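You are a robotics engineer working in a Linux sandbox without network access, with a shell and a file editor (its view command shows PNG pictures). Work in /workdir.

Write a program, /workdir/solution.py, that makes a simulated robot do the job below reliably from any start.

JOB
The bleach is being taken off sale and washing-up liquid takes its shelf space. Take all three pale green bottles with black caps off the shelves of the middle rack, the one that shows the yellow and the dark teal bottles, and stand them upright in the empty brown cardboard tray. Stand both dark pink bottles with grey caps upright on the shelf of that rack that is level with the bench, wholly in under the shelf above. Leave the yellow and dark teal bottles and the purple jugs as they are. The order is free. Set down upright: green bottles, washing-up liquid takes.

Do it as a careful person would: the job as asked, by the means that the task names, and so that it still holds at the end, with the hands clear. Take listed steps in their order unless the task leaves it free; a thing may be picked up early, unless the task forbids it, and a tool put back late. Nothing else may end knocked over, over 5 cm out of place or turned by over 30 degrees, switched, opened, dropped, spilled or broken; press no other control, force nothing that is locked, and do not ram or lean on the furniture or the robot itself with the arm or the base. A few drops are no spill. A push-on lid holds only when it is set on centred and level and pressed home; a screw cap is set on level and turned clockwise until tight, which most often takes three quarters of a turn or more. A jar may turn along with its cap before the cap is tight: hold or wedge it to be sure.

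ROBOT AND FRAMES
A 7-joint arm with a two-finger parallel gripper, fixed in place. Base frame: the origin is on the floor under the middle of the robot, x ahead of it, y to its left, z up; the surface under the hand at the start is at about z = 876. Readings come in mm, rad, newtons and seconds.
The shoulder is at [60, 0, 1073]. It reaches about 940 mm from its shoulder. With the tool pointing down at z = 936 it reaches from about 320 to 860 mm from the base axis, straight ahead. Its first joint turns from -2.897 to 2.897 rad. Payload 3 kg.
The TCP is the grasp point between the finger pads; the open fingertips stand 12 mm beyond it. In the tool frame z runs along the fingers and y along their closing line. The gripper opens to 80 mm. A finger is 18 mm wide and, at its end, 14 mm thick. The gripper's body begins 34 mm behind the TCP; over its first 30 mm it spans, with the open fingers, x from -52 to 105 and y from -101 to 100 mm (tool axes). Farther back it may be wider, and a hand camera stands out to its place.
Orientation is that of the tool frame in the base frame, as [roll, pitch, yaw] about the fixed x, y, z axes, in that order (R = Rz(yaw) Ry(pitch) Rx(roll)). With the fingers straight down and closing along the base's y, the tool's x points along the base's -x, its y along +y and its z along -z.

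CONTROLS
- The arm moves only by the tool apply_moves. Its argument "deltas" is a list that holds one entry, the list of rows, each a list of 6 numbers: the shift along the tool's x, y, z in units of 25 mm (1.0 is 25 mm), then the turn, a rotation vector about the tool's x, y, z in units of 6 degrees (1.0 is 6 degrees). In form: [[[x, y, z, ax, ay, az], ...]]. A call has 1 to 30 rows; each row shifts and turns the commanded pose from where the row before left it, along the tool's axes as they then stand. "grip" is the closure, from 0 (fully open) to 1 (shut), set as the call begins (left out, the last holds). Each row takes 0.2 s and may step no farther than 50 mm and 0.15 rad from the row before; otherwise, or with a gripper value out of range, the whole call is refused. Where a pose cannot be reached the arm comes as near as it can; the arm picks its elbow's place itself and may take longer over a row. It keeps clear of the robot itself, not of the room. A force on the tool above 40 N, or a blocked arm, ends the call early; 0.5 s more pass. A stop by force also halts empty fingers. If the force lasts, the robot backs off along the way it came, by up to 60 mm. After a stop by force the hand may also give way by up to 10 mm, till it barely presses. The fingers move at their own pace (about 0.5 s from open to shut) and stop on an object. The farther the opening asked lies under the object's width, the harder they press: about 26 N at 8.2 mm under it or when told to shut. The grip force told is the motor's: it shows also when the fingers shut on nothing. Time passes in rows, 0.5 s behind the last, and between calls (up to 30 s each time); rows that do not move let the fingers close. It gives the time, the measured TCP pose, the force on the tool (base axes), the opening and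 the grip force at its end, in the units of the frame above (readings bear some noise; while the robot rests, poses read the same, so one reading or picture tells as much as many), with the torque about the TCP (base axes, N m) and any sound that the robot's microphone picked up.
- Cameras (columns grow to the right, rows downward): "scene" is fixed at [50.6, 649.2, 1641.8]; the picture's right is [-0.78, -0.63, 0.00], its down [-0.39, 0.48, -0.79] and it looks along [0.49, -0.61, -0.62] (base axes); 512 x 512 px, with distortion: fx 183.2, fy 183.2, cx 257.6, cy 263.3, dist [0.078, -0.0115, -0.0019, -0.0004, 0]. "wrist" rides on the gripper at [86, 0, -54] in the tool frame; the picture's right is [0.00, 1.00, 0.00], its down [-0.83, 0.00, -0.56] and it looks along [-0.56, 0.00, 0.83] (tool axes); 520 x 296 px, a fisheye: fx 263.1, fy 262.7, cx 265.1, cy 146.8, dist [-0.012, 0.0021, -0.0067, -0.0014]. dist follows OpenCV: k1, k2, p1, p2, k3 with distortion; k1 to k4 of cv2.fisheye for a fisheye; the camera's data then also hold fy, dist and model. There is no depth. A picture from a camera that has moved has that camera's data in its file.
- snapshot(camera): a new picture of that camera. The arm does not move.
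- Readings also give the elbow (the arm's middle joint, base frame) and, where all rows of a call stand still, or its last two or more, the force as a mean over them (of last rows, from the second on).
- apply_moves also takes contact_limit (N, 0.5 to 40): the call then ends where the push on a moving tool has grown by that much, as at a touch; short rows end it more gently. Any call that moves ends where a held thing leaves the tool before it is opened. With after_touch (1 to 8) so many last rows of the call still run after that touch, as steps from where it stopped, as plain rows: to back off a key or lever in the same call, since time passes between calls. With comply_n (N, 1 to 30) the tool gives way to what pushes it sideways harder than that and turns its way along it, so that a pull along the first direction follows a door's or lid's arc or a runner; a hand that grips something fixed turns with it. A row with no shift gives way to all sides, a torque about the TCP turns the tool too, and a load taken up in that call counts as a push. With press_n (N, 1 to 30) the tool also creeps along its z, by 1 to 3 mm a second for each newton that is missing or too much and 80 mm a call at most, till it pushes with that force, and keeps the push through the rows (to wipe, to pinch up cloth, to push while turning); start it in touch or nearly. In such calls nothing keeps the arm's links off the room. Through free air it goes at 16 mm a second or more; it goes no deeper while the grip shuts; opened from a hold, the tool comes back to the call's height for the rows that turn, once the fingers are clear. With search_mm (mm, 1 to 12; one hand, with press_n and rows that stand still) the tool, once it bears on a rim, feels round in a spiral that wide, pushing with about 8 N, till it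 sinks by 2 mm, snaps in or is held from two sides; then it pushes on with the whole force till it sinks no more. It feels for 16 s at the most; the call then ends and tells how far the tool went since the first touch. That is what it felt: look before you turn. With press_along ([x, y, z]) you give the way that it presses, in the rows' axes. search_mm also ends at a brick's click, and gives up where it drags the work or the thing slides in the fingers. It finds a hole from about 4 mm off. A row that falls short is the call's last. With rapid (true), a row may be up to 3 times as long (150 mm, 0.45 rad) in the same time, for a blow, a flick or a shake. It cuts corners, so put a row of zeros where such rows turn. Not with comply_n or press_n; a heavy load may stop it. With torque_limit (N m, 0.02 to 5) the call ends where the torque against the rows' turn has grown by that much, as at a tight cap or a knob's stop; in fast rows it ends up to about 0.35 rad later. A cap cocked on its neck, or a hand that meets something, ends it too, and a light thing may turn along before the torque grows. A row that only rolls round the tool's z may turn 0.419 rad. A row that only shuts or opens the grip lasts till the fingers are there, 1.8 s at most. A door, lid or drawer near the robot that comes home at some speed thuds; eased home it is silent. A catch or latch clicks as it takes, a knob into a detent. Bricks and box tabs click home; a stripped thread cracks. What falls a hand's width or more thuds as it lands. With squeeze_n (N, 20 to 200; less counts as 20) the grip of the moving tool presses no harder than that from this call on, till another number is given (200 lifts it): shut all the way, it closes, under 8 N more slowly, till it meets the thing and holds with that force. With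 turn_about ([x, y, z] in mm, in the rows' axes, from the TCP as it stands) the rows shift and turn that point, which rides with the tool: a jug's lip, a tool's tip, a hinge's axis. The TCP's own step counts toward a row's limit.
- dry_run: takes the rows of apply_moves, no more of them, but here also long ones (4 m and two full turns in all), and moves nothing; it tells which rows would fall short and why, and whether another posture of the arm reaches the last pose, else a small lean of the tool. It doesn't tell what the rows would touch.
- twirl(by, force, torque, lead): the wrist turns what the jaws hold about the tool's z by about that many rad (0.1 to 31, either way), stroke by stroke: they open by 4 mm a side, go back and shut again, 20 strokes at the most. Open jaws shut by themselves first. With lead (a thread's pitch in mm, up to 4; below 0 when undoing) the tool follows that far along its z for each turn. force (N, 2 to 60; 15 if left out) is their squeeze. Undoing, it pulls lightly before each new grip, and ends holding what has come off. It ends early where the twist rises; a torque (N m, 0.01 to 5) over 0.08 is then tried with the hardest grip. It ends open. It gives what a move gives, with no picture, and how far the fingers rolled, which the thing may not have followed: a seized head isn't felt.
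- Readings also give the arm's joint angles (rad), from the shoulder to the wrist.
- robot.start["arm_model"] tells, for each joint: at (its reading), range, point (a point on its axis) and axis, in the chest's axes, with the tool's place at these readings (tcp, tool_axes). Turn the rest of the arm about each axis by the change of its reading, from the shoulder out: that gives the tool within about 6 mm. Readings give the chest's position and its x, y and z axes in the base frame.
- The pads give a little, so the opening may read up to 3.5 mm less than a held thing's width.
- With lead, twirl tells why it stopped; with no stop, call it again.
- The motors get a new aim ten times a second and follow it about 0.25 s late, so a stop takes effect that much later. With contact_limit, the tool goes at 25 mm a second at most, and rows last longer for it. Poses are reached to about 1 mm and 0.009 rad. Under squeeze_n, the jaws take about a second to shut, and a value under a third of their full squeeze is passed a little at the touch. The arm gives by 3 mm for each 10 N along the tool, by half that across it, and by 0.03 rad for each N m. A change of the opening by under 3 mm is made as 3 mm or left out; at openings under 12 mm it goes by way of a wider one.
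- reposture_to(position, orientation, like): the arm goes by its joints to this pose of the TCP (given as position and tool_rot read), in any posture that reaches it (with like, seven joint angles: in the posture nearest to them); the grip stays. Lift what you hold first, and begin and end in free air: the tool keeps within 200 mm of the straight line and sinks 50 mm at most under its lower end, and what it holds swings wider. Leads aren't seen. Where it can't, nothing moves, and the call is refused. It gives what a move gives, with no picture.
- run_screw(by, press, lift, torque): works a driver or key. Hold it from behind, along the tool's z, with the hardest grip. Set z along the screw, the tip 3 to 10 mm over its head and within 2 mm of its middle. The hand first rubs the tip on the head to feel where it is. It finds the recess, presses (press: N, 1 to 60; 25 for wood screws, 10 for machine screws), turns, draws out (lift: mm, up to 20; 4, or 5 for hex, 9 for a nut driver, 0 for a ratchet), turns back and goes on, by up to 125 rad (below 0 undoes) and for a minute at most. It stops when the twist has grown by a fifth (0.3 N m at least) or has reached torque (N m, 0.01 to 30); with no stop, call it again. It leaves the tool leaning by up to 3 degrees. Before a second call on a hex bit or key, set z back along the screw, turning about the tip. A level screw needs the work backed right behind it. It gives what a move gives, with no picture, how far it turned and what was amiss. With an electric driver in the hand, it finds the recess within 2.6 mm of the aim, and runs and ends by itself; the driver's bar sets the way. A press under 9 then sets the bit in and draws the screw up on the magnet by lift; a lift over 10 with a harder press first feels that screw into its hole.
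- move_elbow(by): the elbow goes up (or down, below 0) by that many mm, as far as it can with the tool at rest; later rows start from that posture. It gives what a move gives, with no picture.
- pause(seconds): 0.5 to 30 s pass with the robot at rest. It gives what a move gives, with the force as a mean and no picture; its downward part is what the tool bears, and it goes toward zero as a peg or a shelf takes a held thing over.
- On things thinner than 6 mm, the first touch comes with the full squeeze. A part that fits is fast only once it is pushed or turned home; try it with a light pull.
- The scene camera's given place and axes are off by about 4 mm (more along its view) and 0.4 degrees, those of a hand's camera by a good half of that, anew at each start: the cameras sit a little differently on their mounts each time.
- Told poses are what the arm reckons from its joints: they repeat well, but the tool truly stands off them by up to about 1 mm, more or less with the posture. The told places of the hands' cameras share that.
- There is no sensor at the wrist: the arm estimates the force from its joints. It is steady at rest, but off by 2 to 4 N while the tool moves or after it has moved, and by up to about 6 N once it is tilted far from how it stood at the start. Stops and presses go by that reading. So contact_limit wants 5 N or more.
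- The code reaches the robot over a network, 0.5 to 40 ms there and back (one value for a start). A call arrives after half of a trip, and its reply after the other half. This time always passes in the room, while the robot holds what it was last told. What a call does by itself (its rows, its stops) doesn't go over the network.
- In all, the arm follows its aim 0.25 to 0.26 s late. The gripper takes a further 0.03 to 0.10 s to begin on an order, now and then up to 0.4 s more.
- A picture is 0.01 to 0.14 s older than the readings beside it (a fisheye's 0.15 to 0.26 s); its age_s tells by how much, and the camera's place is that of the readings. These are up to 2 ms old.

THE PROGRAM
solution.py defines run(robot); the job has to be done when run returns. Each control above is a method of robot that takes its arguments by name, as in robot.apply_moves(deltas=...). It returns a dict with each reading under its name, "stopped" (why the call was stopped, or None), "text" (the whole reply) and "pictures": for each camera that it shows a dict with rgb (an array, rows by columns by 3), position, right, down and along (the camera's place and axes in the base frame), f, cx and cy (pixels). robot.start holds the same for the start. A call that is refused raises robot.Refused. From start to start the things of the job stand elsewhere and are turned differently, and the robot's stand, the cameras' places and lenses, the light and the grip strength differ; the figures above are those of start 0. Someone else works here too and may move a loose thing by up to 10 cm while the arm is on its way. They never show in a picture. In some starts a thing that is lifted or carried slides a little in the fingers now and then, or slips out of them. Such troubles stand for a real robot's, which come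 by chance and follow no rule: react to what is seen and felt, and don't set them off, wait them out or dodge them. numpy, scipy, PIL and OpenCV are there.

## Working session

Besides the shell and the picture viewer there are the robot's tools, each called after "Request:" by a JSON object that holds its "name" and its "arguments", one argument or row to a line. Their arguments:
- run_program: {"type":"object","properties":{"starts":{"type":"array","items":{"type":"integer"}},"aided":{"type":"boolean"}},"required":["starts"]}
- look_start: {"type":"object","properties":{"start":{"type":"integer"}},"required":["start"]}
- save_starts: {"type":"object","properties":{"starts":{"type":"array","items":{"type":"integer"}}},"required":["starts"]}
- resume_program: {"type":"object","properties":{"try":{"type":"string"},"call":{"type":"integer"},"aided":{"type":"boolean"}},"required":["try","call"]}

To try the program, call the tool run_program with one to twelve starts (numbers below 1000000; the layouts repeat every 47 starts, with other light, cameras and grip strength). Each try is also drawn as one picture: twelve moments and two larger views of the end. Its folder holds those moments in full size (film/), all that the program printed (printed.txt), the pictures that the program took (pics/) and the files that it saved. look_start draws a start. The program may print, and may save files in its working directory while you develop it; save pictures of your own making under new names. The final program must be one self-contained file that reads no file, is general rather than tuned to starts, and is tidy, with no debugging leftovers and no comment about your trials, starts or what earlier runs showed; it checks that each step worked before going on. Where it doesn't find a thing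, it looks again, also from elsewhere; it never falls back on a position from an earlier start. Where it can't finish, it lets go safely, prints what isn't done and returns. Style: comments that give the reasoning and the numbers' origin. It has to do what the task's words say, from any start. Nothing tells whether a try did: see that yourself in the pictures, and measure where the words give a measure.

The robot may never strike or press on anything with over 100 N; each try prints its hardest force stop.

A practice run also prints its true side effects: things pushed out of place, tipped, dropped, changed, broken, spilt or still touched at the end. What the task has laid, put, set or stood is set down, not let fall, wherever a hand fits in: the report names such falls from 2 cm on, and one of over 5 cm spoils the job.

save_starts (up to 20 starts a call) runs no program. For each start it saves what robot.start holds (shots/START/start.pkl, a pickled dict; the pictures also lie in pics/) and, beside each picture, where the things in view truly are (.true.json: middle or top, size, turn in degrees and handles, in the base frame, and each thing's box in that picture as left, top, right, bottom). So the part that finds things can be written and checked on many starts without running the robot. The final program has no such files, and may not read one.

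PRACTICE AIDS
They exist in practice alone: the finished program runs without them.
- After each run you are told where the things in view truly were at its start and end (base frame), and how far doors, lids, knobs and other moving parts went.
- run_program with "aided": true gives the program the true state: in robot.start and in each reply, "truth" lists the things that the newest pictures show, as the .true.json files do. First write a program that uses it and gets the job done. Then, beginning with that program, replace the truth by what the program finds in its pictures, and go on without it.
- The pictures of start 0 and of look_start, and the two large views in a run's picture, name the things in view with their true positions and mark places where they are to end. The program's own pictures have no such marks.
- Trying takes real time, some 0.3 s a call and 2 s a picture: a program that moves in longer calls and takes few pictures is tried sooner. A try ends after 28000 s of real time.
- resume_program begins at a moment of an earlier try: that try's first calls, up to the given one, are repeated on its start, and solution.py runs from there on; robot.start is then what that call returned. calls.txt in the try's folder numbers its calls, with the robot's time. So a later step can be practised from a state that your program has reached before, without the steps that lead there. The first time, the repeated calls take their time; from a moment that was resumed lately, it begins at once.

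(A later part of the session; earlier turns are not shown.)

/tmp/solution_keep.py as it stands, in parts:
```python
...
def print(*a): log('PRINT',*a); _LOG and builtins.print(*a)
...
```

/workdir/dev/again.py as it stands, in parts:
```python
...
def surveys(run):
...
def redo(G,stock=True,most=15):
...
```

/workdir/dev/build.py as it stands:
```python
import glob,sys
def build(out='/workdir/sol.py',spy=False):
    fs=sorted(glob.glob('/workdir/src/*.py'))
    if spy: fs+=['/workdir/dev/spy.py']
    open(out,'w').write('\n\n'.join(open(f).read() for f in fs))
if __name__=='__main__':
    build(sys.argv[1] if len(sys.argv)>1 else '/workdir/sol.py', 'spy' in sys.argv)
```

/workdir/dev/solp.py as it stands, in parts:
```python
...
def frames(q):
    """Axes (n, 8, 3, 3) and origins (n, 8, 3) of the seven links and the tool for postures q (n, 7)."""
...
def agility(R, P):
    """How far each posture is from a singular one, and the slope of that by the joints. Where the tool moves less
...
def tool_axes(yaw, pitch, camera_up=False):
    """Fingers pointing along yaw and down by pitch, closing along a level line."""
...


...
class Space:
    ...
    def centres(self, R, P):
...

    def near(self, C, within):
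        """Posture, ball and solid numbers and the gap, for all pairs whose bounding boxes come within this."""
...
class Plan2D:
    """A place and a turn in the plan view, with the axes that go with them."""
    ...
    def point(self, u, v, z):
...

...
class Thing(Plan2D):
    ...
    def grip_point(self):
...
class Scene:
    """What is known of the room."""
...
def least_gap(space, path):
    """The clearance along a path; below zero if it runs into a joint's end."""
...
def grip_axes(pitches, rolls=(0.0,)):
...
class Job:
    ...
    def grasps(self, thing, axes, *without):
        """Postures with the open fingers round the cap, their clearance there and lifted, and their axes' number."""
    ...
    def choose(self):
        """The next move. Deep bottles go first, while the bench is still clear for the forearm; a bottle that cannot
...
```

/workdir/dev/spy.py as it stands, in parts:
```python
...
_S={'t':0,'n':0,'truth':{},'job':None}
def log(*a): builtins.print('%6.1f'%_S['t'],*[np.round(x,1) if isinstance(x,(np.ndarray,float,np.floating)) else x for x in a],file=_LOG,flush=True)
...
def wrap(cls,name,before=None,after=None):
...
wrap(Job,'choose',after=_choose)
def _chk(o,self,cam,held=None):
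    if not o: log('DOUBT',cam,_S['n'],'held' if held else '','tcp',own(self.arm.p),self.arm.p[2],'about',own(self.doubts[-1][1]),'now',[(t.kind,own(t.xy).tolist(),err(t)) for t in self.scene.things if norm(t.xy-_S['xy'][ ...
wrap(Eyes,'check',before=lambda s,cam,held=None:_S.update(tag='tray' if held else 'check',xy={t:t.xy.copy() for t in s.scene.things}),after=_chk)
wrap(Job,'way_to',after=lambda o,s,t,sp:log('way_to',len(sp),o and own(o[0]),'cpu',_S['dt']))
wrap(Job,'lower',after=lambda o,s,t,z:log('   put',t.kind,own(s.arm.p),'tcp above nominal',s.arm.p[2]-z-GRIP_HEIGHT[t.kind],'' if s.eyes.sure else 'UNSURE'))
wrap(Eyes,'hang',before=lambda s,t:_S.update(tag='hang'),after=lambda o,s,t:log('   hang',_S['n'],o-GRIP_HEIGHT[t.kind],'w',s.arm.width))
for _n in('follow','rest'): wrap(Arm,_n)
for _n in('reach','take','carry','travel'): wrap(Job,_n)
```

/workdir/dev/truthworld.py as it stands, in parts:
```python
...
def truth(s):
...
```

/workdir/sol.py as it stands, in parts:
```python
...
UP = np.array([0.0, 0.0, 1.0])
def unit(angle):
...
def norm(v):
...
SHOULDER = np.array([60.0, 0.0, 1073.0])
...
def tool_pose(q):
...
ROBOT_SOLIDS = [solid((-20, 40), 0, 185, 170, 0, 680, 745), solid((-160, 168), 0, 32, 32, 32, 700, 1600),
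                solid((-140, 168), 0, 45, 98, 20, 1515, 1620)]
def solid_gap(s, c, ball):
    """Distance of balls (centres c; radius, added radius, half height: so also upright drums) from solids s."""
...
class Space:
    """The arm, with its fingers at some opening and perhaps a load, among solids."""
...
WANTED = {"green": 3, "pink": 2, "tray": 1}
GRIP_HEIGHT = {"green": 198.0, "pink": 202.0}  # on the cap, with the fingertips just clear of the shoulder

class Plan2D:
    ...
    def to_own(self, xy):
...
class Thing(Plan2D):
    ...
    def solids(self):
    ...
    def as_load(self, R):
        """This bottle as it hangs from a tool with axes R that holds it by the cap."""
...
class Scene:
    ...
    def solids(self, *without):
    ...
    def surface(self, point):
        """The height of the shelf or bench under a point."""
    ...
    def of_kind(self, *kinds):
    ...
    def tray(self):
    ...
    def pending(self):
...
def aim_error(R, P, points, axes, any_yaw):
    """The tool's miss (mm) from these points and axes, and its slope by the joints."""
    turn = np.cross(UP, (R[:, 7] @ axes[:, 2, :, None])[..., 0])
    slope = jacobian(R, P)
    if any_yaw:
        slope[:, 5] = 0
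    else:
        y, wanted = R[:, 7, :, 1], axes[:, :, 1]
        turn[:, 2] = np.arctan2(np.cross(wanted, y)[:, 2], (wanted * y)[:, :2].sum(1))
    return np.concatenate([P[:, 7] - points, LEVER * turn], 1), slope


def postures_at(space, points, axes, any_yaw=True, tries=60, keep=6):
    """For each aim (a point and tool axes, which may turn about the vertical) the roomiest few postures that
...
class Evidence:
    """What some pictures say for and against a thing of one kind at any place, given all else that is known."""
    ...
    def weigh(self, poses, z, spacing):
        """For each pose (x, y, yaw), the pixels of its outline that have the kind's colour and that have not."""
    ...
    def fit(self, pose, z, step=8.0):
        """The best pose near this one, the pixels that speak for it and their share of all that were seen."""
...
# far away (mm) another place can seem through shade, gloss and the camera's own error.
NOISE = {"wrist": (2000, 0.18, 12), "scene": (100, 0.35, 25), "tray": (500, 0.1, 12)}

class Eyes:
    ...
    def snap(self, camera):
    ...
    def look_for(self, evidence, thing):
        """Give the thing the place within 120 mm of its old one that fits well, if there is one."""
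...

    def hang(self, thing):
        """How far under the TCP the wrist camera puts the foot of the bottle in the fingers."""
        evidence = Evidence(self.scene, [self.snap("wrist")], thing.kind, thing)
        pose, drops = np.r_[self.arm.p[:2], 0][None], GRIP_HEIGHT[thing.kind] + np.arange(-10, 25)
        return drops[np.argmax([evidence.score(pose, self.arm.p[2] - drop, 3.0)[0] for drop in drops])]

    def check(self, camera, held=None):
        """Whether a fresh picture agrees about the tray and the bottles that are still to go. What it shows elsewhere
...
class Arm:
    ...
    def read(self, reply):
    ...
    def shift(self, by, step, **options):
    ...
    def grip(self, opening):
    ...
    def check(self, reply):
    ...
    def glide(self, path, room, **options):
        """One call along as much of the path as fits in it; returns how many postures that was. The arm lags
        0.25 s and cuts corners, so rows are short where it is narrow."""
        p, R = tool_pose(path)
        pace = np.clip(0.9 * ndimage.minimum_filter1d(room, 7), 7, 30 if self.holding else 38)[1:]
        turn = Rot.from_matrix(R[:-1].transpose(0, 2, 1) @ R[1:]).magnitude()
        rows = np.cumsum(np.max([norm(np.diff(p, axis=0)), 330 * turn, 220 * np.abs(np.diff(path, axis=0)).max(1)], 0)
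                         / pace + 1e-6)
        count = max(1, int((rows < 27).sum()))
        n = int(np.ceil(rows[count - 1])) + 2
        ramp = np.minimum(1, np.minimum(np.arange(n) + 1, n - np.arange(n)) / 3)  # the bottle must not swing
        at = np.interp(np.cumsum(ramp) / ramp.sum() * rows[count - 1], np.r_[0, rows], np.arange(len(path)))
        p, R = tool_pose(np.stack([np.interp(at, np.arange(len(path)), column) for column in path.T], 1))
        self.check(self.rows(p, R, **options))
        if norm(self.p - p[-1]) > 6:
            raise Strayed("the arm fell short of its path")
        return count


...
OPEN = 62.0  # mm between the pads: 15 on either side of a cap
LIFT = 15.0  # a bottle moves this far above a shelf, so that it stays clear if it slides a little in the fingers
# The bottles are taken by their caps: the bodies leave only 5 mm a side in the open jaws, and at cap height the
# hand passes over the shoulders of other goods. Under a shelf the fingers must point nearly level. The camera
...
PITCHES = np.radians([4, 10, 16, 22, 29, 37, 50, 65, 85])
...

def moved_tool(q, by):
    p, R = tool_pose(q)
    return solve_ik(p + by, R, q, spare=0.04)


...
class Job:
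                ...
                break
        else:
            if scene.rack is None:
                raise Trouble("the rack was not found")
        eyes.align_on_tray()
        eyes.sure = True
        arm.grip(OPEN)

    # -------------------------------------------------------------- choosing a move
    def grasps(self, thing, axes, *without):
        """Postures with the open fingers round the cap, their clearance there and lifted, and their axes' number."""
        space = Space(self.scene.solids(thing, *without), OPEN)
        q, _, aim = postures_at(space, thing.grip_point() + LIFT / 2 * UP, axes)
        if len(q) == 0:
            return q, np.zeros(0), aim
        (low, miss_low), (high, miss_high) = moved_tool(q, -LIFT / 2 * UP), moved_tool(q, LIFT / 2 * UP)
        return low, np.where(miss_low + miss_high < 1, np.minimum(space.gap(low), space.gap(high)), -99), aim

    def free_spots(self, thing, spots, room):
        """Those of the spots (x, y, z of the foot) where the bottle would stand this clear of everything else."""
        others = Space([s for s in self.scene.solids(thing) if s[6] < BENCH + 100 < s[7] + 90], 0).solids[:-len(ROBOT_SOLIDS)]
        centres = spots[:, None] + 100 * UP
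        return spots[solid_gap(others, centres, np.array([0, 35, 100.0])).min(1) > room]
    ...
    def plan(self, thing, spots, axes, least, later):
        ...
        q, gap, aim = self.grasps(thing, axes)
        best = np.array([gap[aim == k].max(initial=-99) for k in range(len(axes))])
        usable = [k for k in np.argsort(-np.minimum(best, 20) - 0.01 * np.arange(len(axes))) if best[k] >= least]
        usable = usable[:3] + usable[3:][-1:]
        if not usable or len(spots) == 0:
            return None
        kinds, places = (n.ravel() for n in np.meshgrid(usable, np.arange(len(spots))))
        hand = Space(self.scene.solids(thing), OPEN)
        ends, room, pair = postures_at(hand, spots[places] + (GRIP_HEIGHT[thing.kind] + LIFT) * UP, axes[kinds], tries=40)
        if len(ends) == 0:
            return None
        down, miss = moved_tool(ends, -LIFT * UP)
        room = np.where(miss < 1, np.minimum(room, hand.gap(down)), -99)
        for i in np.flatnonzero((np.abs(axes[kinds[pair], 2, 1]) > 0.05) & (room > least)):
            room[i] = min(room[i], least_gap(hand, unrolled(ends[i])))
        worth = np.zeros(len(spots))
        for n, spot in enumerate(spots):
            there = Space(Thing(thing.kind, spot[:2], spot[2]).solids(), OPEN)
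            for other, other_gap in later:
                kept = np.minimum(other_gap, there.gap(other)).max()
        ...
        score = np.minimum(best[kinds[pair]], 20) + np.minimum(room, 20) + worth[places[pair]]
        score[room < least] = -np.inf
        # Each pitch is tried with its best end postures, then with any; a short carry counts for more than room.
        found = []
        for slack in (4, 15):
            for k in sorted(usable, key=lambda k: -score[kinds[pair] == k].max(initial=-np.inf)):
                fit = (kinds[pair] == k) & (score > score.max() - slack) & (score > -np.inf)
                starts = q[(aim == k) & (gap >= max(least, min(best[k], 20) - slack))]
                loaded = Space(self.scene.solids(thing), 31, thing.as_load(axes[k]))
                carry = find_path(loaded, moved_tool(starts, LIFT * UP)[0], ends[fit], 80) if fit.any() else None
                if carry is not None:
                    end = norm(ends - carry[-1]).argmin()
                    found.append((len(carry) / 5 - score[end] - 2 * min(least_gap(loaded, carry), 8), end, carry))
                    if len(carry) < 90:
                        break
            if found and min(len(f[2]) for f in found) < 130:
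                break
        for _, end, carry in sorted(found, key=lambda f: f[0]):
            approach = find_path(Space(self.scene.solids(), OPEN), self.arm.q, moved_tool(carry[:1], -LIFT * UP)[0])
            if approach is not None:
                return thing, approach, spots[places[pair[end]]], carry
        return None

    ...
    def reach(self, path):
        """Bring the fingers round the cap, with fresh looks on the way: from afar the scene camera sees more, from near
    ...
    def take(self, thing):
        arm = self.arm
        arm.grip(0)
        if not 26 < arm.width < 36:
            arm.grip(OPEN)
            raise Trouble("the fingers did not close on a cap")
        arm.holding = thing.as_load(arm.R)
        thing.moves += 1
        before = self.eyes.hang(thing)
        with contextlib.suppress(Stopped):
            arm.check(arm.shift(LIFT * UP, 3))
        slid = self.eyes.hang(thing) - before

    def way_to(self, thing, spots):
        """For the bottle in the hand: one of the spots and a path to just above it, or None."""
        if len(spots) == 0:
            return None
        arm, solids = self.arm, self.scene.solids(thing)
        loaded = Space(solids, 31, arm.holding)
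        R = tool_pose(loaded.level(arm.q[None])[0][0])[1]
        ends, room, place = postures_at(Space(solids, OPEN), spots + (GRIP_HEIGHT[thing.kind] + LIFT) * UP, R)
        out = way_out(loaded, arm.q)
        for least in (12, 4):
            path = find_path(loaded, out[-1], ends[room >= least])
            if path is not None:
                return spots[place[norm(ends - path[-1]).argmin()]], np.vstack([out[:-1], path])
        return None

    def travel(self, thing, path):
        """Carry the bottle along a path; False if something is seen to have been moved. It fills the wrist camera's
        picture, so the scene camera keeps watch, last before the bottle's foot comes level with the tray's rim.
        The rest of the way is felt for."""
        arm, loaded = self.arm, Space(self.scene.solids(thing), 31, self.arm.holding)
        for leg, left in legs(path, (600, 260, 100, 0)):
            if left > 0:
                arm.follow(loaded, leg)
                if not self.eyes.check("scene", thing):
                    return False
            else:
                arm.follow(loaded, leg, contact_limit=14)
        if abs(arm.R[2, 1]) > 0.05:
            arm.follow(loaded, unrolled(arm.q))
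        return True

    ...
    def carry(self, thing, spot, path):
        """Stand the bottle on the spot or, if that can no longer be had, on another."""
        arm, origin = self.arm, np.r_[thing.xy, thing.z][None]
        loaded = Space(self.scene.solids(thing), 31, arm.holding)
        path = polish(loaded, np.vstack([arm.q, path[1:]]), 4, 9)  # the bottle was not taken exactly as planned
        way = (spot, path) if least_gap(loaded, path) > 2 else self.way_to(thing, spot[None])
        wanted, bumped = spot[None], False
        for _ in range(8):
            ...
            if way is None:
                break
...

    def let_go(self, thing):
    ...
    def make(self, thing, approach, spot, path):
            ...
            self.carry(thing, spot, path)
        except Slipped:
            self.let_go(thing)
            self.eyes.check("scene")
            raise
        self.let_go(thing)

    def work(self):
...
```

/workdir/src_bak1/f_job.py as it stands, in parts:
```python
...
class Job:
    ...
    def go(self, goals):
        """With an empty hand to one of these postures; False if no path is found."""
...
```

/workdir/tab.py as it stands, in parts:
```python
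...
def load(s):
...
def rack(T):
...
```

```bash
cd /workdir && rm -rf src_bak3 && cp -r src src_bak3 && python3 - <<'E'
import re
def sub(f,a,b,n=1):
    s=open(f).read(); assert s.count(a)>=1,(f,a); assert n==0 or s.count(a)==n,(f,a,s.count(a)); open(f,'w').write(s.replace(a,b))
sub('src/b_world.py','''GRIP_HEIGHT = {"green": 198.0, "pink": 202.0}  # on the cap, with the fingertips just clear of the shoulder''',
'''# On the caps, which span 186 to 206 and 200 to 216 mm. Lower down the pads would meet the shoulder or hook into
# the neck ring and drag the bottle as they open.
GRIP_HEIGHT = {"green": 198.0, "pink": 208.0}''')
s=open('src/d3_eyes.py').read()
s=s[:s.index('    def hang(')]+'''    def check(self, camera, things=None, held=None):
        """Whether a fresh picture agrees about these things, or about the tray and the bottles that are still to go.
        What it shows elsewhere is given that place, as well as one picture tells it. A doubt that a survey has
        dispelled is not raised again."""
        picture, agreed = self.snap(camera), True
        for thing in things or self.scene.pending() + self.scene.of_kind("tray") * (camera == "scene"):
            if thing is held or any(camera == by and norm(thing.xy - xy) < 8 for by, xy in self.doubts):
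                continue
            least, gain, way = NOISE["tray" if thing.kind == "tray" else camera]
            evidence = Evidence(self.scene, [picture], thing.kind, thing, held)
            if np.sum(evidence.weigh(thing.pose[None], thing.z, 8.0)) < least:
                continue
            pose, _, share = evidence.fit(thing.pose, thing.z)
            pro, con = evidence.weigh(np.array([thing.pose, pose]), thing.z, 2.5)
            if share < 0.3 or (np.diff(pro - con)[0] > gain * (pro + con)[0]
                               and norm((pose - thing.pose) * [1, 1, 100 * (thing.kind == "tray")]) > way):
                self.doubts.append((camera, thing.xy))
                self.look_for(evidence, thing)
                agreed = self.sure = False
        return agreed
'''
s=s.replace('"wrist": (2000, 0.18, 12)','"wrist": (2000, 0.22, 12)')
open('src/d3_eyes.py','w').write(s)
sub('src/e_hand.py','''        0.25 s and cuts corners, so rows are short where it is narrow."""
        p, R = tool_pose(path)
        pace = np.clip(0.9 * ndimage.minimum_filter1d(room, 7), 7, 30 if self.holding else 38)[1:]
''','''        0.25 s and cuts corners, so rows are short where it is narrow. With a bottle they are shorter still: should
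        it slip, the hand must come to rest before it knocks it over."""
        p, R = tool_pose(path)
        room = ndimage.minimum_filter1d(room, 7)[1:]
        pace = np.maximum(0.35 * room, 4) if self.holding else np.maximum(0.9 * room, 7)
''')
f='src/f_job.py'
sub(f,'''LIFT = 15.0  # a bottle moves this far above a shelf, so that it stays clear if it slides a little in the fingers
''','''SLIDE = 15.0  # a bottle can slide this far down in the fingers before its cap leaves the pads
LIFT = SLIDE  # it is lifted this far before it moves sideways ...
HOVER = SLIDE + 9  # ... and brought this far above its new place, from where the surface is felt for
''')
sub(f,'''    # -------------------------------------------------------------- choosing a move
''','''    # -------------------------------------------------------------- choosing a move
    def loaded(self, thing, load):
        """The space for a carry. The tray's walls count as higher, in case the bottle slides."""
        walls = [(*wall[:7], wall[7] + SLIDE) for tray in self.scene.of_kind("tray") for wall in tray.solids()[1:]]
        return Space(self.scene.solids(thing) + walls, 31, load)

''')
sub(f,'spots[places] + (GRIP_HEIGHT[thing.kind] + LIFT) * UP','spots[places] + (GRIP_HEIGHT[thing.kind] + HOVER) * UP')
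sub(f,'down, miss = moved_tool(ends, -LIFT * UP)','down, miss = moved_tool(ends, -HOVER * UP)')
sub(f,'loaded = Space(self.scene.solids(thing), 31, thing.as_load(axes[k]))','loaded = self.loaded(thing, thing.as_load(axes[k]))')
sub(f,'''        before = self.eyes.hang(thing)
''','')
sub(f,'''        slid = self.eyes.hang(thing) - before
''','')
sub(f,'''        arm, solids = self.arm, self.scene.solids(thing)
        loaded = Space(solids, 31, arm.holding)
''','''        arm, hand = self.arm, Space(self.scene.solids(thing), OPEN)
        loaded = self.loaded(thing, arm.holding)
''')
sub(f,'postures_at(Space(solids, OPEN), spots + (GRIP_HEIGHT[thing.kind] + LIFT) * UP, R)','postures_at(hand, spots + (GRIP_HEIGHT[thing.kind] + HOVER) * UP, R)')
sub(f,'arm, loaded = self.arm, Space(self.scene.solids(thing), 31, self.arm.holding)','arm, loaded = self.arm, self.loaded(thing, self.arm.holding)')
sub(f,'self.eyes.check("scene", thing)','self.eyes.check("scene", held=thing)')
sub(f,'loaded = Space(self.scene.solids(thing), 31, arm.holding)','loaded = self.loaded(thing, arm.holding)')
sub(f,'''        arm = self.arm
        thing.xy, thing.z, arm.holding = arm.p[:2].copy(), self.scene.surface(arm.p), None
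        arm.grip(OPEN)
''','''        """Open, at first only a little so that the bottle settles between the pads, and see that it stands there."""
        arm = self.arm
        thing.xy, thing.z, arm.holding = arm.p[:2].copy(), self.scene.surface(arm.p), None
        if arm.width > 20:
            arm.grip(arm.width + 8)
        arm.grip(OPEN)
        self.eyes.check("wrist", [thing])
''')
sub(f,'''        except Slipped:
            self.let_go(thing)
            self.eyes.check("scene")
            raise
        self.let_go(thing)
''','''        finally:
            if self.arm.holding:
                self.let_go(thing)
''')
f='dev/spy.py'
sub(f,'''wrap(Eyes,'hang',before=lambda s,t:_S.update(tag='hang'),after=lambda o,s,t:log('   hang',_S['n'],o-GRIP_HEIGHT[t.kind],'w',s.arm.width))
''','''wrap(Job,'take',after=lambda o,s,t:_S.get('last') and (_S.update(tag='hang'),s.eyes.snap('wrist')))
''')
sub(f,'def _chk(o,self,cam,held=None):','def _chk(o,self,cam,things=None,held=None):')
sub(f,"before=lambda s,cam,held=None:_S.update(tag='tray' if held else 'check'","before=lambda s,cam,things=None,held=None:_S.update(tag='tray' if held else 'put' if things else 'check'")
E
python3 dev/build.py sol.py; cat dev/again.py; cat runs/022_start68/log.txt | cut -c1-250 | tail -12
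```

```text
# redo any survey of a run offline: python3 again.py 'glob' [which]
from show import *
import glob,os
NAMES={'bleach bottle':'green','washing-up liquid bottle':'pink','tray':'tray'}
class A: holding=None
def surveys(run):
    out=[[]]
    for f in sorted(glob.glob(f'/workdir/runs/{run}/v*.pkl')):
        v=pickle.load(open(f,'rb')); v['n']=int(f[-7:-4])
        if v['tag']=='look' and 'wrist' in v['pictures']: out[-1].append(v)
        elif v['tag']=='look': out[-1].append(v); out.append([])
    return [g for g in out if g]
def redo(G,stock=True,most=15):
    last=G[-1]; V=[v for v in G if 'wrist' in v['pictures']][:most]
    arm=A(); arm.q,arm.width=V[0]['q'],V[0]['w']; rob=A(); rob.start=V[0]; sc=Scene(np.zeros(3)); e=Eyes(rob,arm,sc); e.pictures=[]
    e.mounts['wrist']=V[-1]['mount'].copy(); sc.rack=Plan2D(*last['rack'])
    for v in V:
        arm.q,arm.width=v['q'],v['w']; p=e.develop(v,'wrist'); p.n=v['n']; e.pictures.append(p)
    T={}
    for v in G:
        for t in v['truth']:
            if t['name'] in NAMES: c=t.get('centre') or t['top']; T[(NAMES[t['name']],round(c[0]),round(c[1]),1250 if c[2]>1250 else 876)]=t
    if stock: e.take_stock(OUTLINES)
    return e,sc,T
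if __name__=='__main__':
  for r in sorted(glob.glob('/workdir/runs/'+sys.argv[1])):
    run=os.path.basename(r); S=surveys(run)
    for k in ([int(x) for x in sys.argv[2].split(',')] if len(sys.argv)>2 else range(len(S))):
        t0=time.time(); e,sc,T=redo(S[k])
        print(run,k,'cpu %.0f'%(time.time()-t0),*[f"{x.kind[0]} {min([norm(np.array(k[1:3])-x.xy) for k in T if k[0]==x.kind and k[3]==x.z],default=-1):.1f}" for x in sorted(sc.of_kind(*WANTED),key=lambda t:t.kind)],'goods',len(sc.things)-len(sc.of_kind(*WANTED)),sc.missing(),flush=True)
 253.4    hang 57 1.0 w 30.8
 269.5    put pink [84. -0.] tcp above nominal -0.3 
 271.8 MOVE pink [-105. -359.] 876.0 -> [  85. -375.] up [-0.93, -0.0, -0.37] len 194 35 cpu 4.5
 312.3    hang 71 0.0 w 30.4
 314.9    hang 72 0.0 w 30.4
 326.0    put pink [  85. -375.] tcp above nominal -0.2 
 328.3 no move; pending [('green', [252.0, -22.0])] cpu 1.5
 363.0 stock 4 pics up to 78 cpu 1.2 robot [-566. -420.] yaw -0.2 goods 0 cards [(-477, -363, 1250)] clutter [(-82.0, -225.0, 60)] MISSING ['green']
 406.1 stock 11 pics up to 85 cpu 9.4 robot [-565. -419.] yaw -0.0 goods 13 cards [(-477, -367, 1250), (311, 441, 1250), (-333, -263, 1613), (151, 277, 1613)] clutter [(-82.0, -220.0, 50)]  
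 406.1      tray [-243.   18.] err 2.9; pink [78. -6.] err 4.8; pink [  87. -371.] err 4.0; green [-157.   85.] err 5.0; green [-284.   50.] err 8.5; green [253. -22.]U err 3.4;
 417.9 no move; pending [('green', [253.0, -22.0])] cpu 3.7
 417.9 PRINT Not done: a green bottle is not in its place.
```

```bash
cd /workdir && python3 - <<'E'
def sub(f,a,b,n=1):
    s=open(f).read(); assert s.count(a)==n,(f,a,s.count(a)); open(f,'w').write(s.replace(a,b))
sub('src/f_job.py','''        finally:
            if self.arm.holding:
                self.let_go(thing)
''','''        except Slipped:
            self.let_go(thing)
            raise
        self.let_go(thing)
''')
E
python3 dev/build.py sol.py; cat > dev/t32.py <<'E'
from again import *
np.set_printoptions(suppress=True,precision=1,linewidth=200)
run=sys.argv[1]; G=surveys(run)[0]; e,sc,T=redo(G)
pickle.dump((sc.rack.xy,sc.rack.yaw,sc.cards,sc.clutter,[(t.kind,t.xy,t.z,t.yaw) for t in sc.things],G[-1]['q']),open(f'/tmp/scene_{run}.pkl','wb'))
print(sc.rack.to_own(SHOULDER),[(t.kind,sc.rack.to_own(t.xy).round().tolist(),t.z) for t in sc.things],sc.cards)
E
cd dev; export OMP_NUM_THREADS=1; for r in 022_start68 022_start64 022_start66; do python3 t32.py $r; done
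```

```text
[-505.1 -418.5] [('pink', [-104.0, -359.0], 876.0), ('pink', [-284.0, 453.0], 876.0), ('teal', [85.0, 182.0], 876.0), ('teal', [57.0, 240.0], 1250.0), ('teal', [62.0, 371.0], 1250.0), ('yellow', [54.0, 384.0], 876.0), ('yellow', [283.0, 378.0], 876.0), ('yellow', [275.0, 194.0], 876.0), ('yellow', [65.0, 102.0], 1250.0), ('purple', [77.0, -167.0], 876.0), ('purple', [62.0, -348.0], 1250.0), ('purple', [273.0, -146.0], 1250.0), ('purple', [268.0, -351.0], 1250.0), ('green', [215.0, 65.0], 876.0), ('green', [202.0, -342.0], 876.0), ('green', [252.0, -22.0], 1250.0), ('tray', [-240.0, 18.0], 876.0), ('teal', [285.0, 82.0], 1250.0), ('teal', [290.0, 249.0], 1250.0)] [(np.float64(-477.0), np.float64(-367.0), 1250.0), (np.float64(315.0), np.float64(421.0), 1250.0), (np.float64(-349.0), np.float64(-263.0), 1613.0), (np.float64(151.0), np.float64(277.0), 1613.0)]
[-658.5  -12.9] [('pink', [-98.0, 323.0], 876.0), ('pink', [-302.0, -492.0], 876.0), ('teal', [86.0, 186.0], 876.0), ('teal', [53.0, 238.0], 1250.0), ('teal', [70.0, 371.0], 1250.0), ('yellow', [56.0, 387.0], 876.0), ('yellow', [287.0, 380.0], 876.0), ('yellow', [65.0, 103.0], 1250.0), ('purple', [77.0, -167.0], 876.0), ('purple', [53.0, -346.0], 1250.0), ('purple', [275.0, -145.0], 1250.0), ('green', [183.0, 184.0], 876.0), ('green', [179.0, -179.0], 876.0), ('green', [113.0, -220.0], 1250.0), ('tray', [-213.0, 60.0], 876.0), ('teal', [279.0, 85.0], 1250.0), ('teal', [308.0, 251.0], 1250.0), ('yellow', [262.0, 193.0], 876.0), ('purple', [258.0, -348.0], 1250.0)] [(np.float64(-473.0), np.float64(-363.0), 1250.0), (np.float64(319.0), np.float64(429.0), 1250.0), (np.float64(-369.0), np.float64(-263.0), 1613.0), (np.float64(175.0), np.float64(273.0), 1613.0)]
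[-623.2 -110.1] [('pink', [-141.0, 290.0], 876.0), ('pink', [-174.0, -369.0], 876.0), ('teal', [86.0, 181.0], 876.0), ('teal', [54.0, 240.0], 1250.0), ('teal', [68.0, 368.0], 1250.0), ('teal', [279.0, 85.0], 1250.0), ('yellow', [56.0, 386.0], 876.0), ('yellow', [274.0, 195.0], 876.0), ('yellow', [281.0, 376.0], 876.0), ('yellow', [65.0, 100.0], 1250.0), ('purple', [77.0, -169.0], 876.0), ('purple', [56.0, -349.0], 1250.0), ('purple', [277.0, -147.0], 1250.0), ('green', [178.0, -22.0], 876.0), ('green', [191.0, -181.0], 876.0), ('green', [117.0, -226.0], 1250.0), ('tray', [-208.0, 91.0], 876.0), ('teal', [301.0, 251.0], 1250.0), ('purple', [284.0, -368.0], 1250.0)] [(np.float64(-477.0), np.float64(-363.0), 1250.0), (np.float64(315.0), np.float64(425.0), 1250.0), (np.float64(-373.0), np.float64(-259.0), 1613.0), (np.float64(195.0), np.float64(269.0), 1613.0)]
```

```bash
cd /workdir && cat > dev/off.py <<'E'
# a Job on a saved or true scene, for planning only
from truthworld import *
import pickle,time
np.set_printoptions(suppress=True,precision=1,linewidth=200)
class A:
    holding=None
    def follow(s,space,path,**k): s.q=path[-1]
def job_of(sc,q):
    j=Job.__new__(Job); j.scene=sc; j.arm=A(); j.arm.q=np.array(q); return j
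def saved(run):
    xy,yaw,cards,clutter,things,q=pickle.load(open(f'/tmp/scene_{run}.pkl','rb'))
    sc=Scene(np.array([0,2000,2000.])); sc.rack=Plan2D(xy,yaw); sc.cards=cards; sc.clutter=clutter; sc.things=[Thing(*t) for t in things]
    return job_of(sc,q)
def true(s):
    d,rack,goods,green,pink,tray,cards,clutter=truth(s)
    sc=Scene(np.array(d['pictures']['scene']['position'])); sc.rack=rack; sc.things=goods+green+pink+[Thing('tray',tray.xy,876.,tray.yaw)]; sc.cards=cards; sc.clutter=clutter
    return job_of(sc,d['joint angles'])
def play(j,most=12):
    sc=j.scene; out=[]
    for _ in range(most):
        t0=time.process_time(); m=j.choose()
        if not m: break
        th,approach,spot,carry=m[:4]
        R=tool_pose(carry[0])[1]
        out.append(f"{th.kind[0]}{sc.rack.to_own(th.xy).round().astype(int)}{'U'*int(th.z>1000)}>{sc.rack.to_own(spot).round().astype(int)} p{-np.degrees(np.arcsin(R[2,2])):.0f} r{np.degrees(np.arcsin(R[2,1])):.0f} n{len(carry)} g{least_gap(j.loaded(th,th.as_load(R)),carry):.0f} {time.process_time()-t0:.0f}s;")
        th.xy,th.z=spot[:2].copy(),876.; th.moves+=1; j.arm.q=moved_tool(carry[-1:],-HOVER*UP)[0][0]
    return out,[(t.kind,sc.rack.to_own(t.xy).round().tolist()) for t in sc.pending()]
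if __name__=='__main__':
    for a in sys.argv[1:]:
        out,left=play(true(int(a)) if a.isdigit() else saved(a))
        print(a,*out,'LEFT' if left else '',left or '',flush=True)
E
cat > dev/t33.py <<'E'
from off import *
j=saved('022_start68'); sc=j.scene; t=[t for t in sc.pending() if t.z>1000][0]
P=np.array([-20,-10,-3,0,4,10,16])
sp=Space(sc.solids(t),OPEN)
for dz in (0,7.5,15):
    q,gap,aim=postures_at(sp,t.grip_point()+dz*UP,grip_axes(np.radians(P)))
    print(dz,[gap[aim==k].max(initial=-99).round(1) for k in range(len(P))])
q,gap,aim=j.grasps(t,grip_axes(np.radians(P)))
print([gap[aim==k].max(initial=-99).round(1) for k in range(len(P))])
for i in np.argsort(-gap)[:6]:
    R,Pp=frames(q[i]); n,b,s,d=sp.near(sp.centres(R,Pp),30); k=d.argmin()
    print(P[aim[i]],gap[i],q[i].round(2).tolist(),agility(R,Pp)[0],sp.link[b[k]],sp.local[b[k]],sc.rack.to_own(sp.solids[s[k]][:2]),sp.solids[s[k]][7],d[k])
E
cd dev; export OMP_NUM_THREADS=1; python3 t33.py
```

```text
0 [np.float64(14.7), np.float64(12.2), np.float64(16.4), np.float64(16.4), np.float64(16.3), np.float64(-99.0), np.float64(-99.0)]
7.5 [np.float64(15.3), np.float64(12.2), np.float64(17.5), np.float64(18.0), np.float64(17.8), np.float64(-99.0), np.float64(-99.0)]
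15 [np.float64(13.5), np.float64(12.7), np.float64(19.1), np.float64(20.4), np.float64(-99.0), np.float64(-99.0), np.float64(-99.0)]
[np.float64(11.8), np.float64(8.2), np.float64(9.5), np.float64(-99.0), np.float64(-99.0), np.float64(-99.0), np.float64(-99.0)]
-20 11.835205225175287 [0.66, 0.74, -0.35, 0.67, -1.76, 0.46, 1.87] [56.9] 7 [  0. -39.   3.] [ 273. -146.] 1347.5 16.404812742699207
-3 9.541699270477174 [0.91, 0.88, -1.05, 0.71, -0.28, 0.35, 1.0] [50.2] 4 [  0.  90. -75.] [191.  -0.] 1235.0 9.541699270477174
-10 8.237291835052247 [0.55, 0.73, -0.1, 0.65, -1.52, 0.49, 1.5] [58.6] 4 [  0.  90. -75.] [191.  -0.] 1235.0 12.36027301143914
-3 6.959102232074876 [-2.16, -1.03, 1.76, 0.75, 0.41, 0.27, 0.62] [54.2] 4 [  0.  90. -75.] [191.  -0.] 1235.0 6.959102232074876
-10 1.8420293044334102 [0.93, 1.14, -1.47, 0.68, 1.02, 0.1, 0.2] [53.] 4 [  0.  90. -75.] [191.  -0.] 1235.0 1.8420293044334102
-3 -99.0 [0.62, 0.76, -0.28, 0.62, -1.09, 0.49, 1.22] [56.6] 7 [  0. -39.   3.] [ 273. -146.] 1347.5 16.25404503516368
```

```bash
cd /workdir && python3 - <<'E'
def sub(f,a,b,n=1):
    s=open(f).read(); assert s.count(a)==n,(f,a,s.count(a)); open(f,'w').write(s.replace(a,b))
f='src/f_job.py'
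sub(f,'''def moved_tool(q, by):''','''def lift_of(thing):
    """Up, but no farther from the shoulder: the deepest bottles stand at the very end of the arm's reach."""
    out = thing.grip_point() - SHOULDER
    return LIFT * np.r_[-out[:2] * out[2] / (out[:2] @ out[:2]), 1]


def moved_tool(q, by):''')
sub(f,'''        space = Space(self.scene.solids(thing, *without), OPEN)
        q, _, aim = postures_at(space, thing.grip_point() + LIFT / 2 * UP, axes)''','''        space, half = Space(self.scene.solids(thing, *without), OPEN), lift_of(thing) / 2
        q, _, aim = postures_at(space, thing.grip_point() + half, axes)''')
sub(f,'moved_tool(q, -LIFT / 2 * UP), moved_tool(q, LIFT / 2 * UP)','moved_tool(q, -half), moved_tool(q, half)')
sub(f,'moved_tool(starts, LIFT * UP)[0]','moved_tool(starts, lift_of(thing))[0]')
sub(f,'moved_tool(carry[:1], -LIFT * UP)[0]','moved_tool(carry[:1], -lift_of(thing))[0]')
sub(f,'''        with contextlib.suppress(Stopped):
            arm.check(arm.shift(LIFT * UP, 3))

    def way_to''','''        with contextlib.suppress(Stopped):
            arm.check(arm.shift(lift_of(thing), 3))

    def way_to''')
E
python3 dev/build.py sol.py; cd dev; export OMP_NUM_THREADS=1; (timeout 570 python3 off.py 022_start68 25 26 29 30 31 > /tmp/o1 2>&1 & timeout 570 python3 off.py 32 33 34 35 36 > /tmp/o2 2>&1; wait); cat /tmp/o1 /tmp/o2
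```

```text
022_start68 g[215  65]>[-198   -4] p10 r0 n67 g14 3s; g[ 202 -342]>[-153   82] p16 r0 n108 g11 5s; g[252 -22]U>[-237  126] p4 r-0 n92 g14 3s; p[-284  453]>[85  0] p22 r0 n64 g14 3s; p[-104 -359]>[ 180 -375] p4 r-0 n59 g15 3s;  
25 g[143 -11]>[-150  -41] p4 r0 n112 g12 18s; g[158 -33]U>[-341  -74] p10 r-0 n78 g14 2s; p[-108  231]>[ 85 -50] p4 r0 n70 g3 6s; p[-144 -409]>[85 50] p22 r0 n114 g9 14s; g[ 135 -330]>[-357   18] p4 r0 n98 g14 3s;  
26 g[  96 -320]>[-226    1] p4 r-0 n51 g13 2s; g[ 53 -25]>[-305 -108] p37 r0 n65 g14 2s; g[ 164 -163]U>[-199 -191] p16 r-0 n88 g14 2s; p[-37 204]>[85 50] p22 r-0 n72 g12 3s; p[-200 -433]>[  85 -300] p4 r0 n38 g15 4s;  
29 g[126  81]>[-168  155] p22 r0 n71 g13 3s; g[113 -85]U>[-298  192] p16 r-0 n84 g14 3s; p[-176 -529]>[85 75] p4 r0 n56 g15 4s; p[-211  447]>[ 85 -25] p22 r0 n182 g15 7s; g[  57 -456]>[-212  237] p16 r0 n135 g10 10s;  
30 g[ 238 -469]>[-335  -77] p4 r0 n118 g14 14s; g[ 173 -136]U>[-254   30] p16 r-0 n73 g14 14s; p[ -42 -472]>[  85 -300] p4 r0 n23 g10 22s; p[-177  257]>[180 100] p4 r0 n192 g8 38s; LEFT [('green', [190.0, -214.0])]
31 g[239  48]>[-254  148] p4 r0 n82 g14 3s; g[ 143 -434]>[-351  160] p10 r0 n120 g14 5s; g[ 42 -64]U>[-158  137] p37 r0 n57 g14 2s; p[-166  333]>[85  0] p22 r-0 n79 g10 3s; p[-217 -258]>[  85 -300] p4 r0 n47 g15 4s;  
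32 g[123  46]>[-230   52] p16 r-0 n72 g14 4s; g[ 134 -432]>[-374 -108] p16 r0 n224 g4 11s; g[195 -28]U>[-257  -41] p10 r-0 n82 g14 2s; p[-54 250]>[85  0] p4 r0 n44 g11 4s; p[-213 -428]>[  85 -300] p4 r-0 n53 g15 4s;  
33 g[ 214 -417]>[-239  -25] p4 r0 n119 g14 5s; g[279  30]>[-333 -122] p4 r-0 n132 g14 8s; g[ 126 -109]U>[-239 -122] p16 r-0 n65 g13 2s; p[-164  489]>[85 50] p22 r0 n56 g15 3s; p[-162 -559]>[  85 -300] p4 r0 n34 g15 3s;  
34 g[171 -42]>[-249  -24] p10 r0 n53 g14 3s; g[ 134 -132]U>[-176   39] p16 r0 n67 g14 3s; p[-102  340]>[85  0] p4 r0 n41 g14 4s; g[ 233 -364]>[-164  174] p16 r0 n124 g10 9s; p[-154 -516]>[  85 -300] p4 r0 n36 g15 4s;  
35 g[ 250 -365]>[-309   70] p4 r0 n107 g12 3s; g[230 -77]>[-264  156] p10 r-0 n159 g14 8s; g[180 -90]U>[-181  112] p10 r-0 n64 g14 2s; p[-131  472]>[85 50] p22 r0 n88 g13 4s; p[-275 -644]>[  85 -300] p4 r0 n48 g15 3s;  
36 g[ 298 -279]>[-254  145] p10 r-0 n335 g14 23s; g[183  -8]U>[-221   54] p10 r-0 n73 g14 11s; p[-168  434]>[  85 -300] p4 r0 n80 g14 15s; p[-207 -497]>[ 85 -50] p22 r-0 n202 g7 20s; LEFT [('green', [202.0, -161.0])]
```

```bash
cd /workdir && cat > dev/t34.py <<'E'
from off import *
P=np.array([4,10,16,22,29])
for s,i in ((30,1),(36,1),(17,0),(19,0)):
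    j=true(s); sc=j.scene; green=sc.of_kind('green'); t=min(green,key=lambda t:norm(sc.rack.to_own(t.xy)-[190,-180])+t.z); print('layout',s,sc.rack.to_own(t.xy),sc.rack.to_own(SHOULDER),'pitches',P)
    sp=Space(sc.solids(*green),46)
    for up in (0,1):
      for roll in (-32,-20,-10,0,10,20,32):
        ax=np.array([tool_axes(0.0,np.radians(p),up)@Rot.from_euler('z',np.radians(roll)).as_matrix() for p in P])
        q,gap,aim=postures_at(sp,t.grip_point()+2*UP,ax,tries=60)
        g=np.array([gap[aim==k].max(initial=-99) for k in range(len(P))])
        if g.max()>-6:
            z=tool_pose(q[gap.argmax()])[1][:,2]; print('  up',up,'roll',roll,g,'yaw %.0f'%np.degrees(np.arctan2(z[1],z[0])-sc.rack.yaw))
E
cat > dev/t35.py <<'E'
from off import *
for s in (19,30):
    j=true(s); sc=j.scene; green=sc.of_kind('green'); sp=Space(sc.solids(*green),OPEN)
    V=np.arange(-320,-50,25); print(s,sc.rack.to_own(SHOULDER)); print('    ',V)
    ax=grip_axes(np.radians([4,16,26]))
    for u in range(160,300,20):
        pts=np.repeat(sc.rack.point(u,V,876+205.),3,0)
        q,gap,aim=postures_at(sp,pts,np.tile(ax,(len(V),1,1)),tries=40)
        print(u,' '.join('%4.0f'%gap[aim//3==k].max(initial=-99) for k in range(len(V))))
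E
cd dev; export OMP_NUM_THREADS=1; (python3 t34.py > /tmp/o1 & python3 t35.py > /tmp/o2; wait); cat /tmp/o1 /tmp/o2
```

```text
layout 30 [ 189.6 -213.5] [-525.3 -171.8] pitches [ 4 10 16 22 29]
  up 0 roll -32 [ 15.2  17.3  15.3  -1.3 -99. ] yaw -108
  up 0 roll -20 [  3.2   3.3   4.6  -1.3 -99. ] yaw -109
  up 0 roll -10 [ -4.6 -54.9  -2.7  -1.1 -99. ] yaw -109
  up 0 roll 0 [-99.  -99.  -99.   -4.5 -99. ] yaw -109
  up 0 roll 10 [-99.   -4.1 -99.   -3.3 -99. ] yaw -109
  up 0 roll 20 [ -3.1 -99.   -3.3 -99.  -99. ] yaw -108
  up 0 roll 32 [-99.    2.3   5.5  -1.3 -99. ] yaw 56
  up 1 roll -32 [ 15.4  17.3  15.3  -1.3 -99. ] yaw -108
  up 1 roll -20 [  3.2   3.    4.6  -1.3 -29.2] yaw -109
  up 1 roll -10 [-99.   -5.4  -2.7  -1.4 -99. ] yaw -109
  up 1 roll 0 [-28.4  -5.2 -99.   -3.8 -99. ] yaw -109
  up 1 roll 10 [ -5.3  -4.3 -99.   -4.8 -99. ] yaw -108
  up 1 roll 20 [-99.   -2.1  -1.7  -4.2 -99. ] yaw -109
  up 1 roll 32 [  4.1   4.9   6.   -1.3 -99. ] yaw -109
layout 36 [ 202.3 -161.2] [-575.5 -222. ] pitches [ 4 10 16 22 29]
  up 0 roll -32 [ 13.5  15.2  17.4  -1.2 -99. ] yaw -85
  up 0 roll -20 [  0.1   0.6   1.4  -1.3 -99. ] yaw -85
  up 0 roll -10 [-99.  -99.   -6.4  -3.5 -99. ] yaw -84
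  up 1 roll -32 [ 13.5  15.3  17.4  -1.2 -99. ] yaw -85
  up 1 roll -20 [-99.    1.    1.4  -1.3 -99. ] yaw -85
  up 1 roll -10 [-99.  -10.4  -6.3  -3.1 -99. ] yaw -84
  up 1 roll 32 [-99.  -99.  -99.   -2.8 -99. ] yaw -85
layout 17 [ 180. -179.] [-658.  -15.] pitches [ 4 10 16 22 29]
layout 19 [ 188.9 -180.3] [-625.  -107.5] pitches [ 4 10 16 22 29]
  up 0 roll -32 [ -0.7 -99.   -2.5  -2.6 -99. ] yaw -85
  up 1 roll -32 [  1.1  -0.8  -2.3  -2.6 -99. ] yaw -85
19 [-625.  -107.5]
     [-320 -295 -270 -245 -220 -195 -170 -145 -120  -95  -70]
160   13    9   -1  -23  -99  -99  -99  -99    2   10   18
180    7   -0   -6  -99  -99  -99  -99  -99   15   18   18
200   16    2   -8  -13  -99  -99  -99  -99   10   18   18
220   19   11    2   -5  -21  -22  -22   -0   11   18   18
240   14    9    5   -1    9    6    7   14   18   18   26
260   21   18    9   -7  -12   15   18   20   30   32   34
280    9    2   -5   -9  -11  -99   15   26   36   40   39
30 [-525.3 -171.8]
     [-320 -295 -270 -245 -220 -195 -170 -145 -120  -95  -70]
160   11   -2  -10  -31  -56  -10    3    1    6    9   18
180   14    7    1   -4  -55  -99    8   18   13   18   18
200   15   18   15   10    5    3   11   18   14   18   18
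220   18   18   28   24   19   16   18   18   17   18   18
240   22   23   27   30   32   30   28   23   24   22   26
260   25   26   22   23   28   30   31   33   34   32   35
280   23   22   19   18   18   21   29   18   35   40   21
```

```bash
cd /workdir && python3 - <<'E'
def sub(f,a,b,n=1):
    s=open(f).read(); assert s.count(a)==n,(f,a,s.count(a)); open(f,'w').write(s.replace(a,b))
sub('src/c_plan.py','''        y, wanted = R[:, 7, :, 1], axes[:, :, 1]
        turn[:, 2] = np.arctan2(np.cross(wanted, y)[:, 2], (wanted * y)[:, :2].sum(1))
''','''        off = R[:, 7] @ axes.transpose(0, 2, 1)
        turn[:, 2] = np.arctan2(off[:, 1, 0] - off[:, 0, 1], off[:, 0, 0] + off[:, 1, 1])
''')
E
python3 dev/build.py sol.py; cat > dev/t36.py <<'E'
from off import *
def pushes(j,thing,H=111):
    sc=j.scene
    yaw,length,side=(x.ravel() for x in np.meshgrid(sc.rack.yaw+np.radians(np.arange(-96,97,6)),[45,70,95,120],[-1,1]))
    way=np.c_[unit(yaw).T,0*yaw]; foot=np.r_[thing.xy,thing.z]
    ends=foot+length[:,None]*way
    others=Space([s for s in sc.solids(thing) if s[6]<thing.z+100<s[7]+90],0).solids[:-len(ROBOT_SOLIDS)]
    free=np.min([solid_gap(others,(foot+f*length[:,None]*way)[:,None]+100*UP,np.array([0,35,100.])).min(1) for f in(.5,1)],0)>12
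    yaw,length,side,way,ends=(x[free] for x in(yaw,length,side,way,ends))
    axes=tool_axes(yaw,0.)@Rot.from_euler('z',side[:,None]*np.pi/2).as_matrix()
    S=[(*s[:7],s[7]-15) if s[7]==thing.z else s for s in sc.solids(thing)]
    sp=Space(S,80)
    q,gap,aim=postures_at(sp,ends-47*way+H*UP,axes,any_yaw=False,tries=30,keep=3)
    m=gap>0; q,gap,aim=q[m],gap[m],aim[m]
    if not len(q): print('none'); return
    for k in range(8):
        q,miss=moved_tool(q,-(length[aim,None]+15)/8*way[aim]); gap=np.where(miss<1,np.minimum(gap,sp.gap(q)),-99)
    for a in np.unique(aim):
        g=gap[aim==a].max()
        if g>2:
            t=Thing('green',ends[a,:2],thing.z); gg=j.grasps(t,grip_axes(PITCHES[[0,2,3]]),*sc.pending())[1].max(initial=-99)
            print('  yaw %.0f len %d side %d gap %.0f grasp %.0f'%(np.degrees(yaw[a]-sc.rack.yaw),length[a],side[a],g,gg),sc.rack.to_own(ends[a]))
for a in sys.argv[1:]:
    s,u,v=map(int,a.split(',')); j=true(s); sc=j.scene; t=min(sc.of_kind('green'),key=lambda t:norm(sc.rack.to_own(t.xy)-[u,v])+t.z)
    print('layout',s,sc.rack.to_own(t.xy),sc.rack.to_own(SHOULDER),[sc.rack.to_own(t.xy) for t in sc.of_kind('green')]); t0=time.time()
    if u<0: sc.things=[x for x in sc.things if x is t or x.kind!='green']
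    pushes(j,t); print(time.time()-t0)
E
cd dev; export OMP_NUM_THREADS=1; (python3 t36.py 19,190,-180 17,180,-180 17,180,180 > /tmp/o1 2>&1 & python3 t36.py 30,190,-214 36,200,-160 12,228,-255 > /tmp/o2 2>&1; wait); cat /tmp/o1 /tmp/o2 | cut -c1-150
```

```text
layout 19 [ 188.9 -180.3] [-625.  -107.5] [array([ 188.9, -180.3]), array([177.6, -20.5]), array([ 116. , -224.9])]
  yaw 66 len 45 side -1 gap 4 grasp -9 [ 207.2 -139.2]
  yaw 72 len 45 side -1 gap 4 grasp -99 [ 202.8 -137.5]
  yaw 66 len 70 side -1 gap 4 grasp 9 [ 217.4 -116.4]
  yaw 72 len 70 side -1 gap 4 grasp 10 [ 210.5 -113.7]
  yaw 66 len 95 side -1 gap 4 grasp 11 [227.5 -93.5]
6.34794282913208
layout 17 [ 180. -179.] [-658.  -15.] [array([ 180., -179.]), array([182., 183.]), array([ 111., -221.])]
none
5.045301198959351
layout 17 [182. 183.] [-658.  -15.] [array([ 180., -179.]), array([182., 183.]), array([ 111., -221.])]
1.3188714981079102
layout 30 [ 189.6 -213.5] [-525.3 -171.8] [array([ 238.4, -468.8]), array([ 189.6, -213.5]), array([ 173.3, -136.5])]
  yaw -96 len 45 side 1 gap 15 grasp 1 [ 184.9 -258.3]
  yaw -90 len 45 side 1 gap 19 grasp 3 [ 189.6 -258.5]
  yaw -84 len 45 side 1 gap 10 grasp 8 [ 194.3 -258.3]
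  yaw -96 len 70 side 1 gap 16 grasp 4 [ 182.3 -283.2]
  yaw -90 len 70 side 1 gap 19 grasp 10 [ 189.6 -283.5]
  yaw -84 len 70 side 1 gap 10 grasp 13 [ 196.9 -283.2]
  yaw -96 len 95 side 1 gap 9 grasp 15 [ 179.7 -308. ]
6.32394814491272
layout 36 [ 202.3 -161.2] [-575.5 -222. ] [array([ 298.5, -278.6]), array([ 202.3, -161.2]), array([182.5,  -8.5])]
4.476897954940796
layout 12 [ 225. -254.] [-508. -215.] [array([ 225., -254.]), array([278., -60.]), array([152.,  70.])]
  yaw 18 len 45 side -1 gap 8 grasp 19 [ 267.8 -240.1]
  yaw 18 len 70 side -1 gap 2 grasp 21 [ 291.6 -232.4]
4.470223903656006
```

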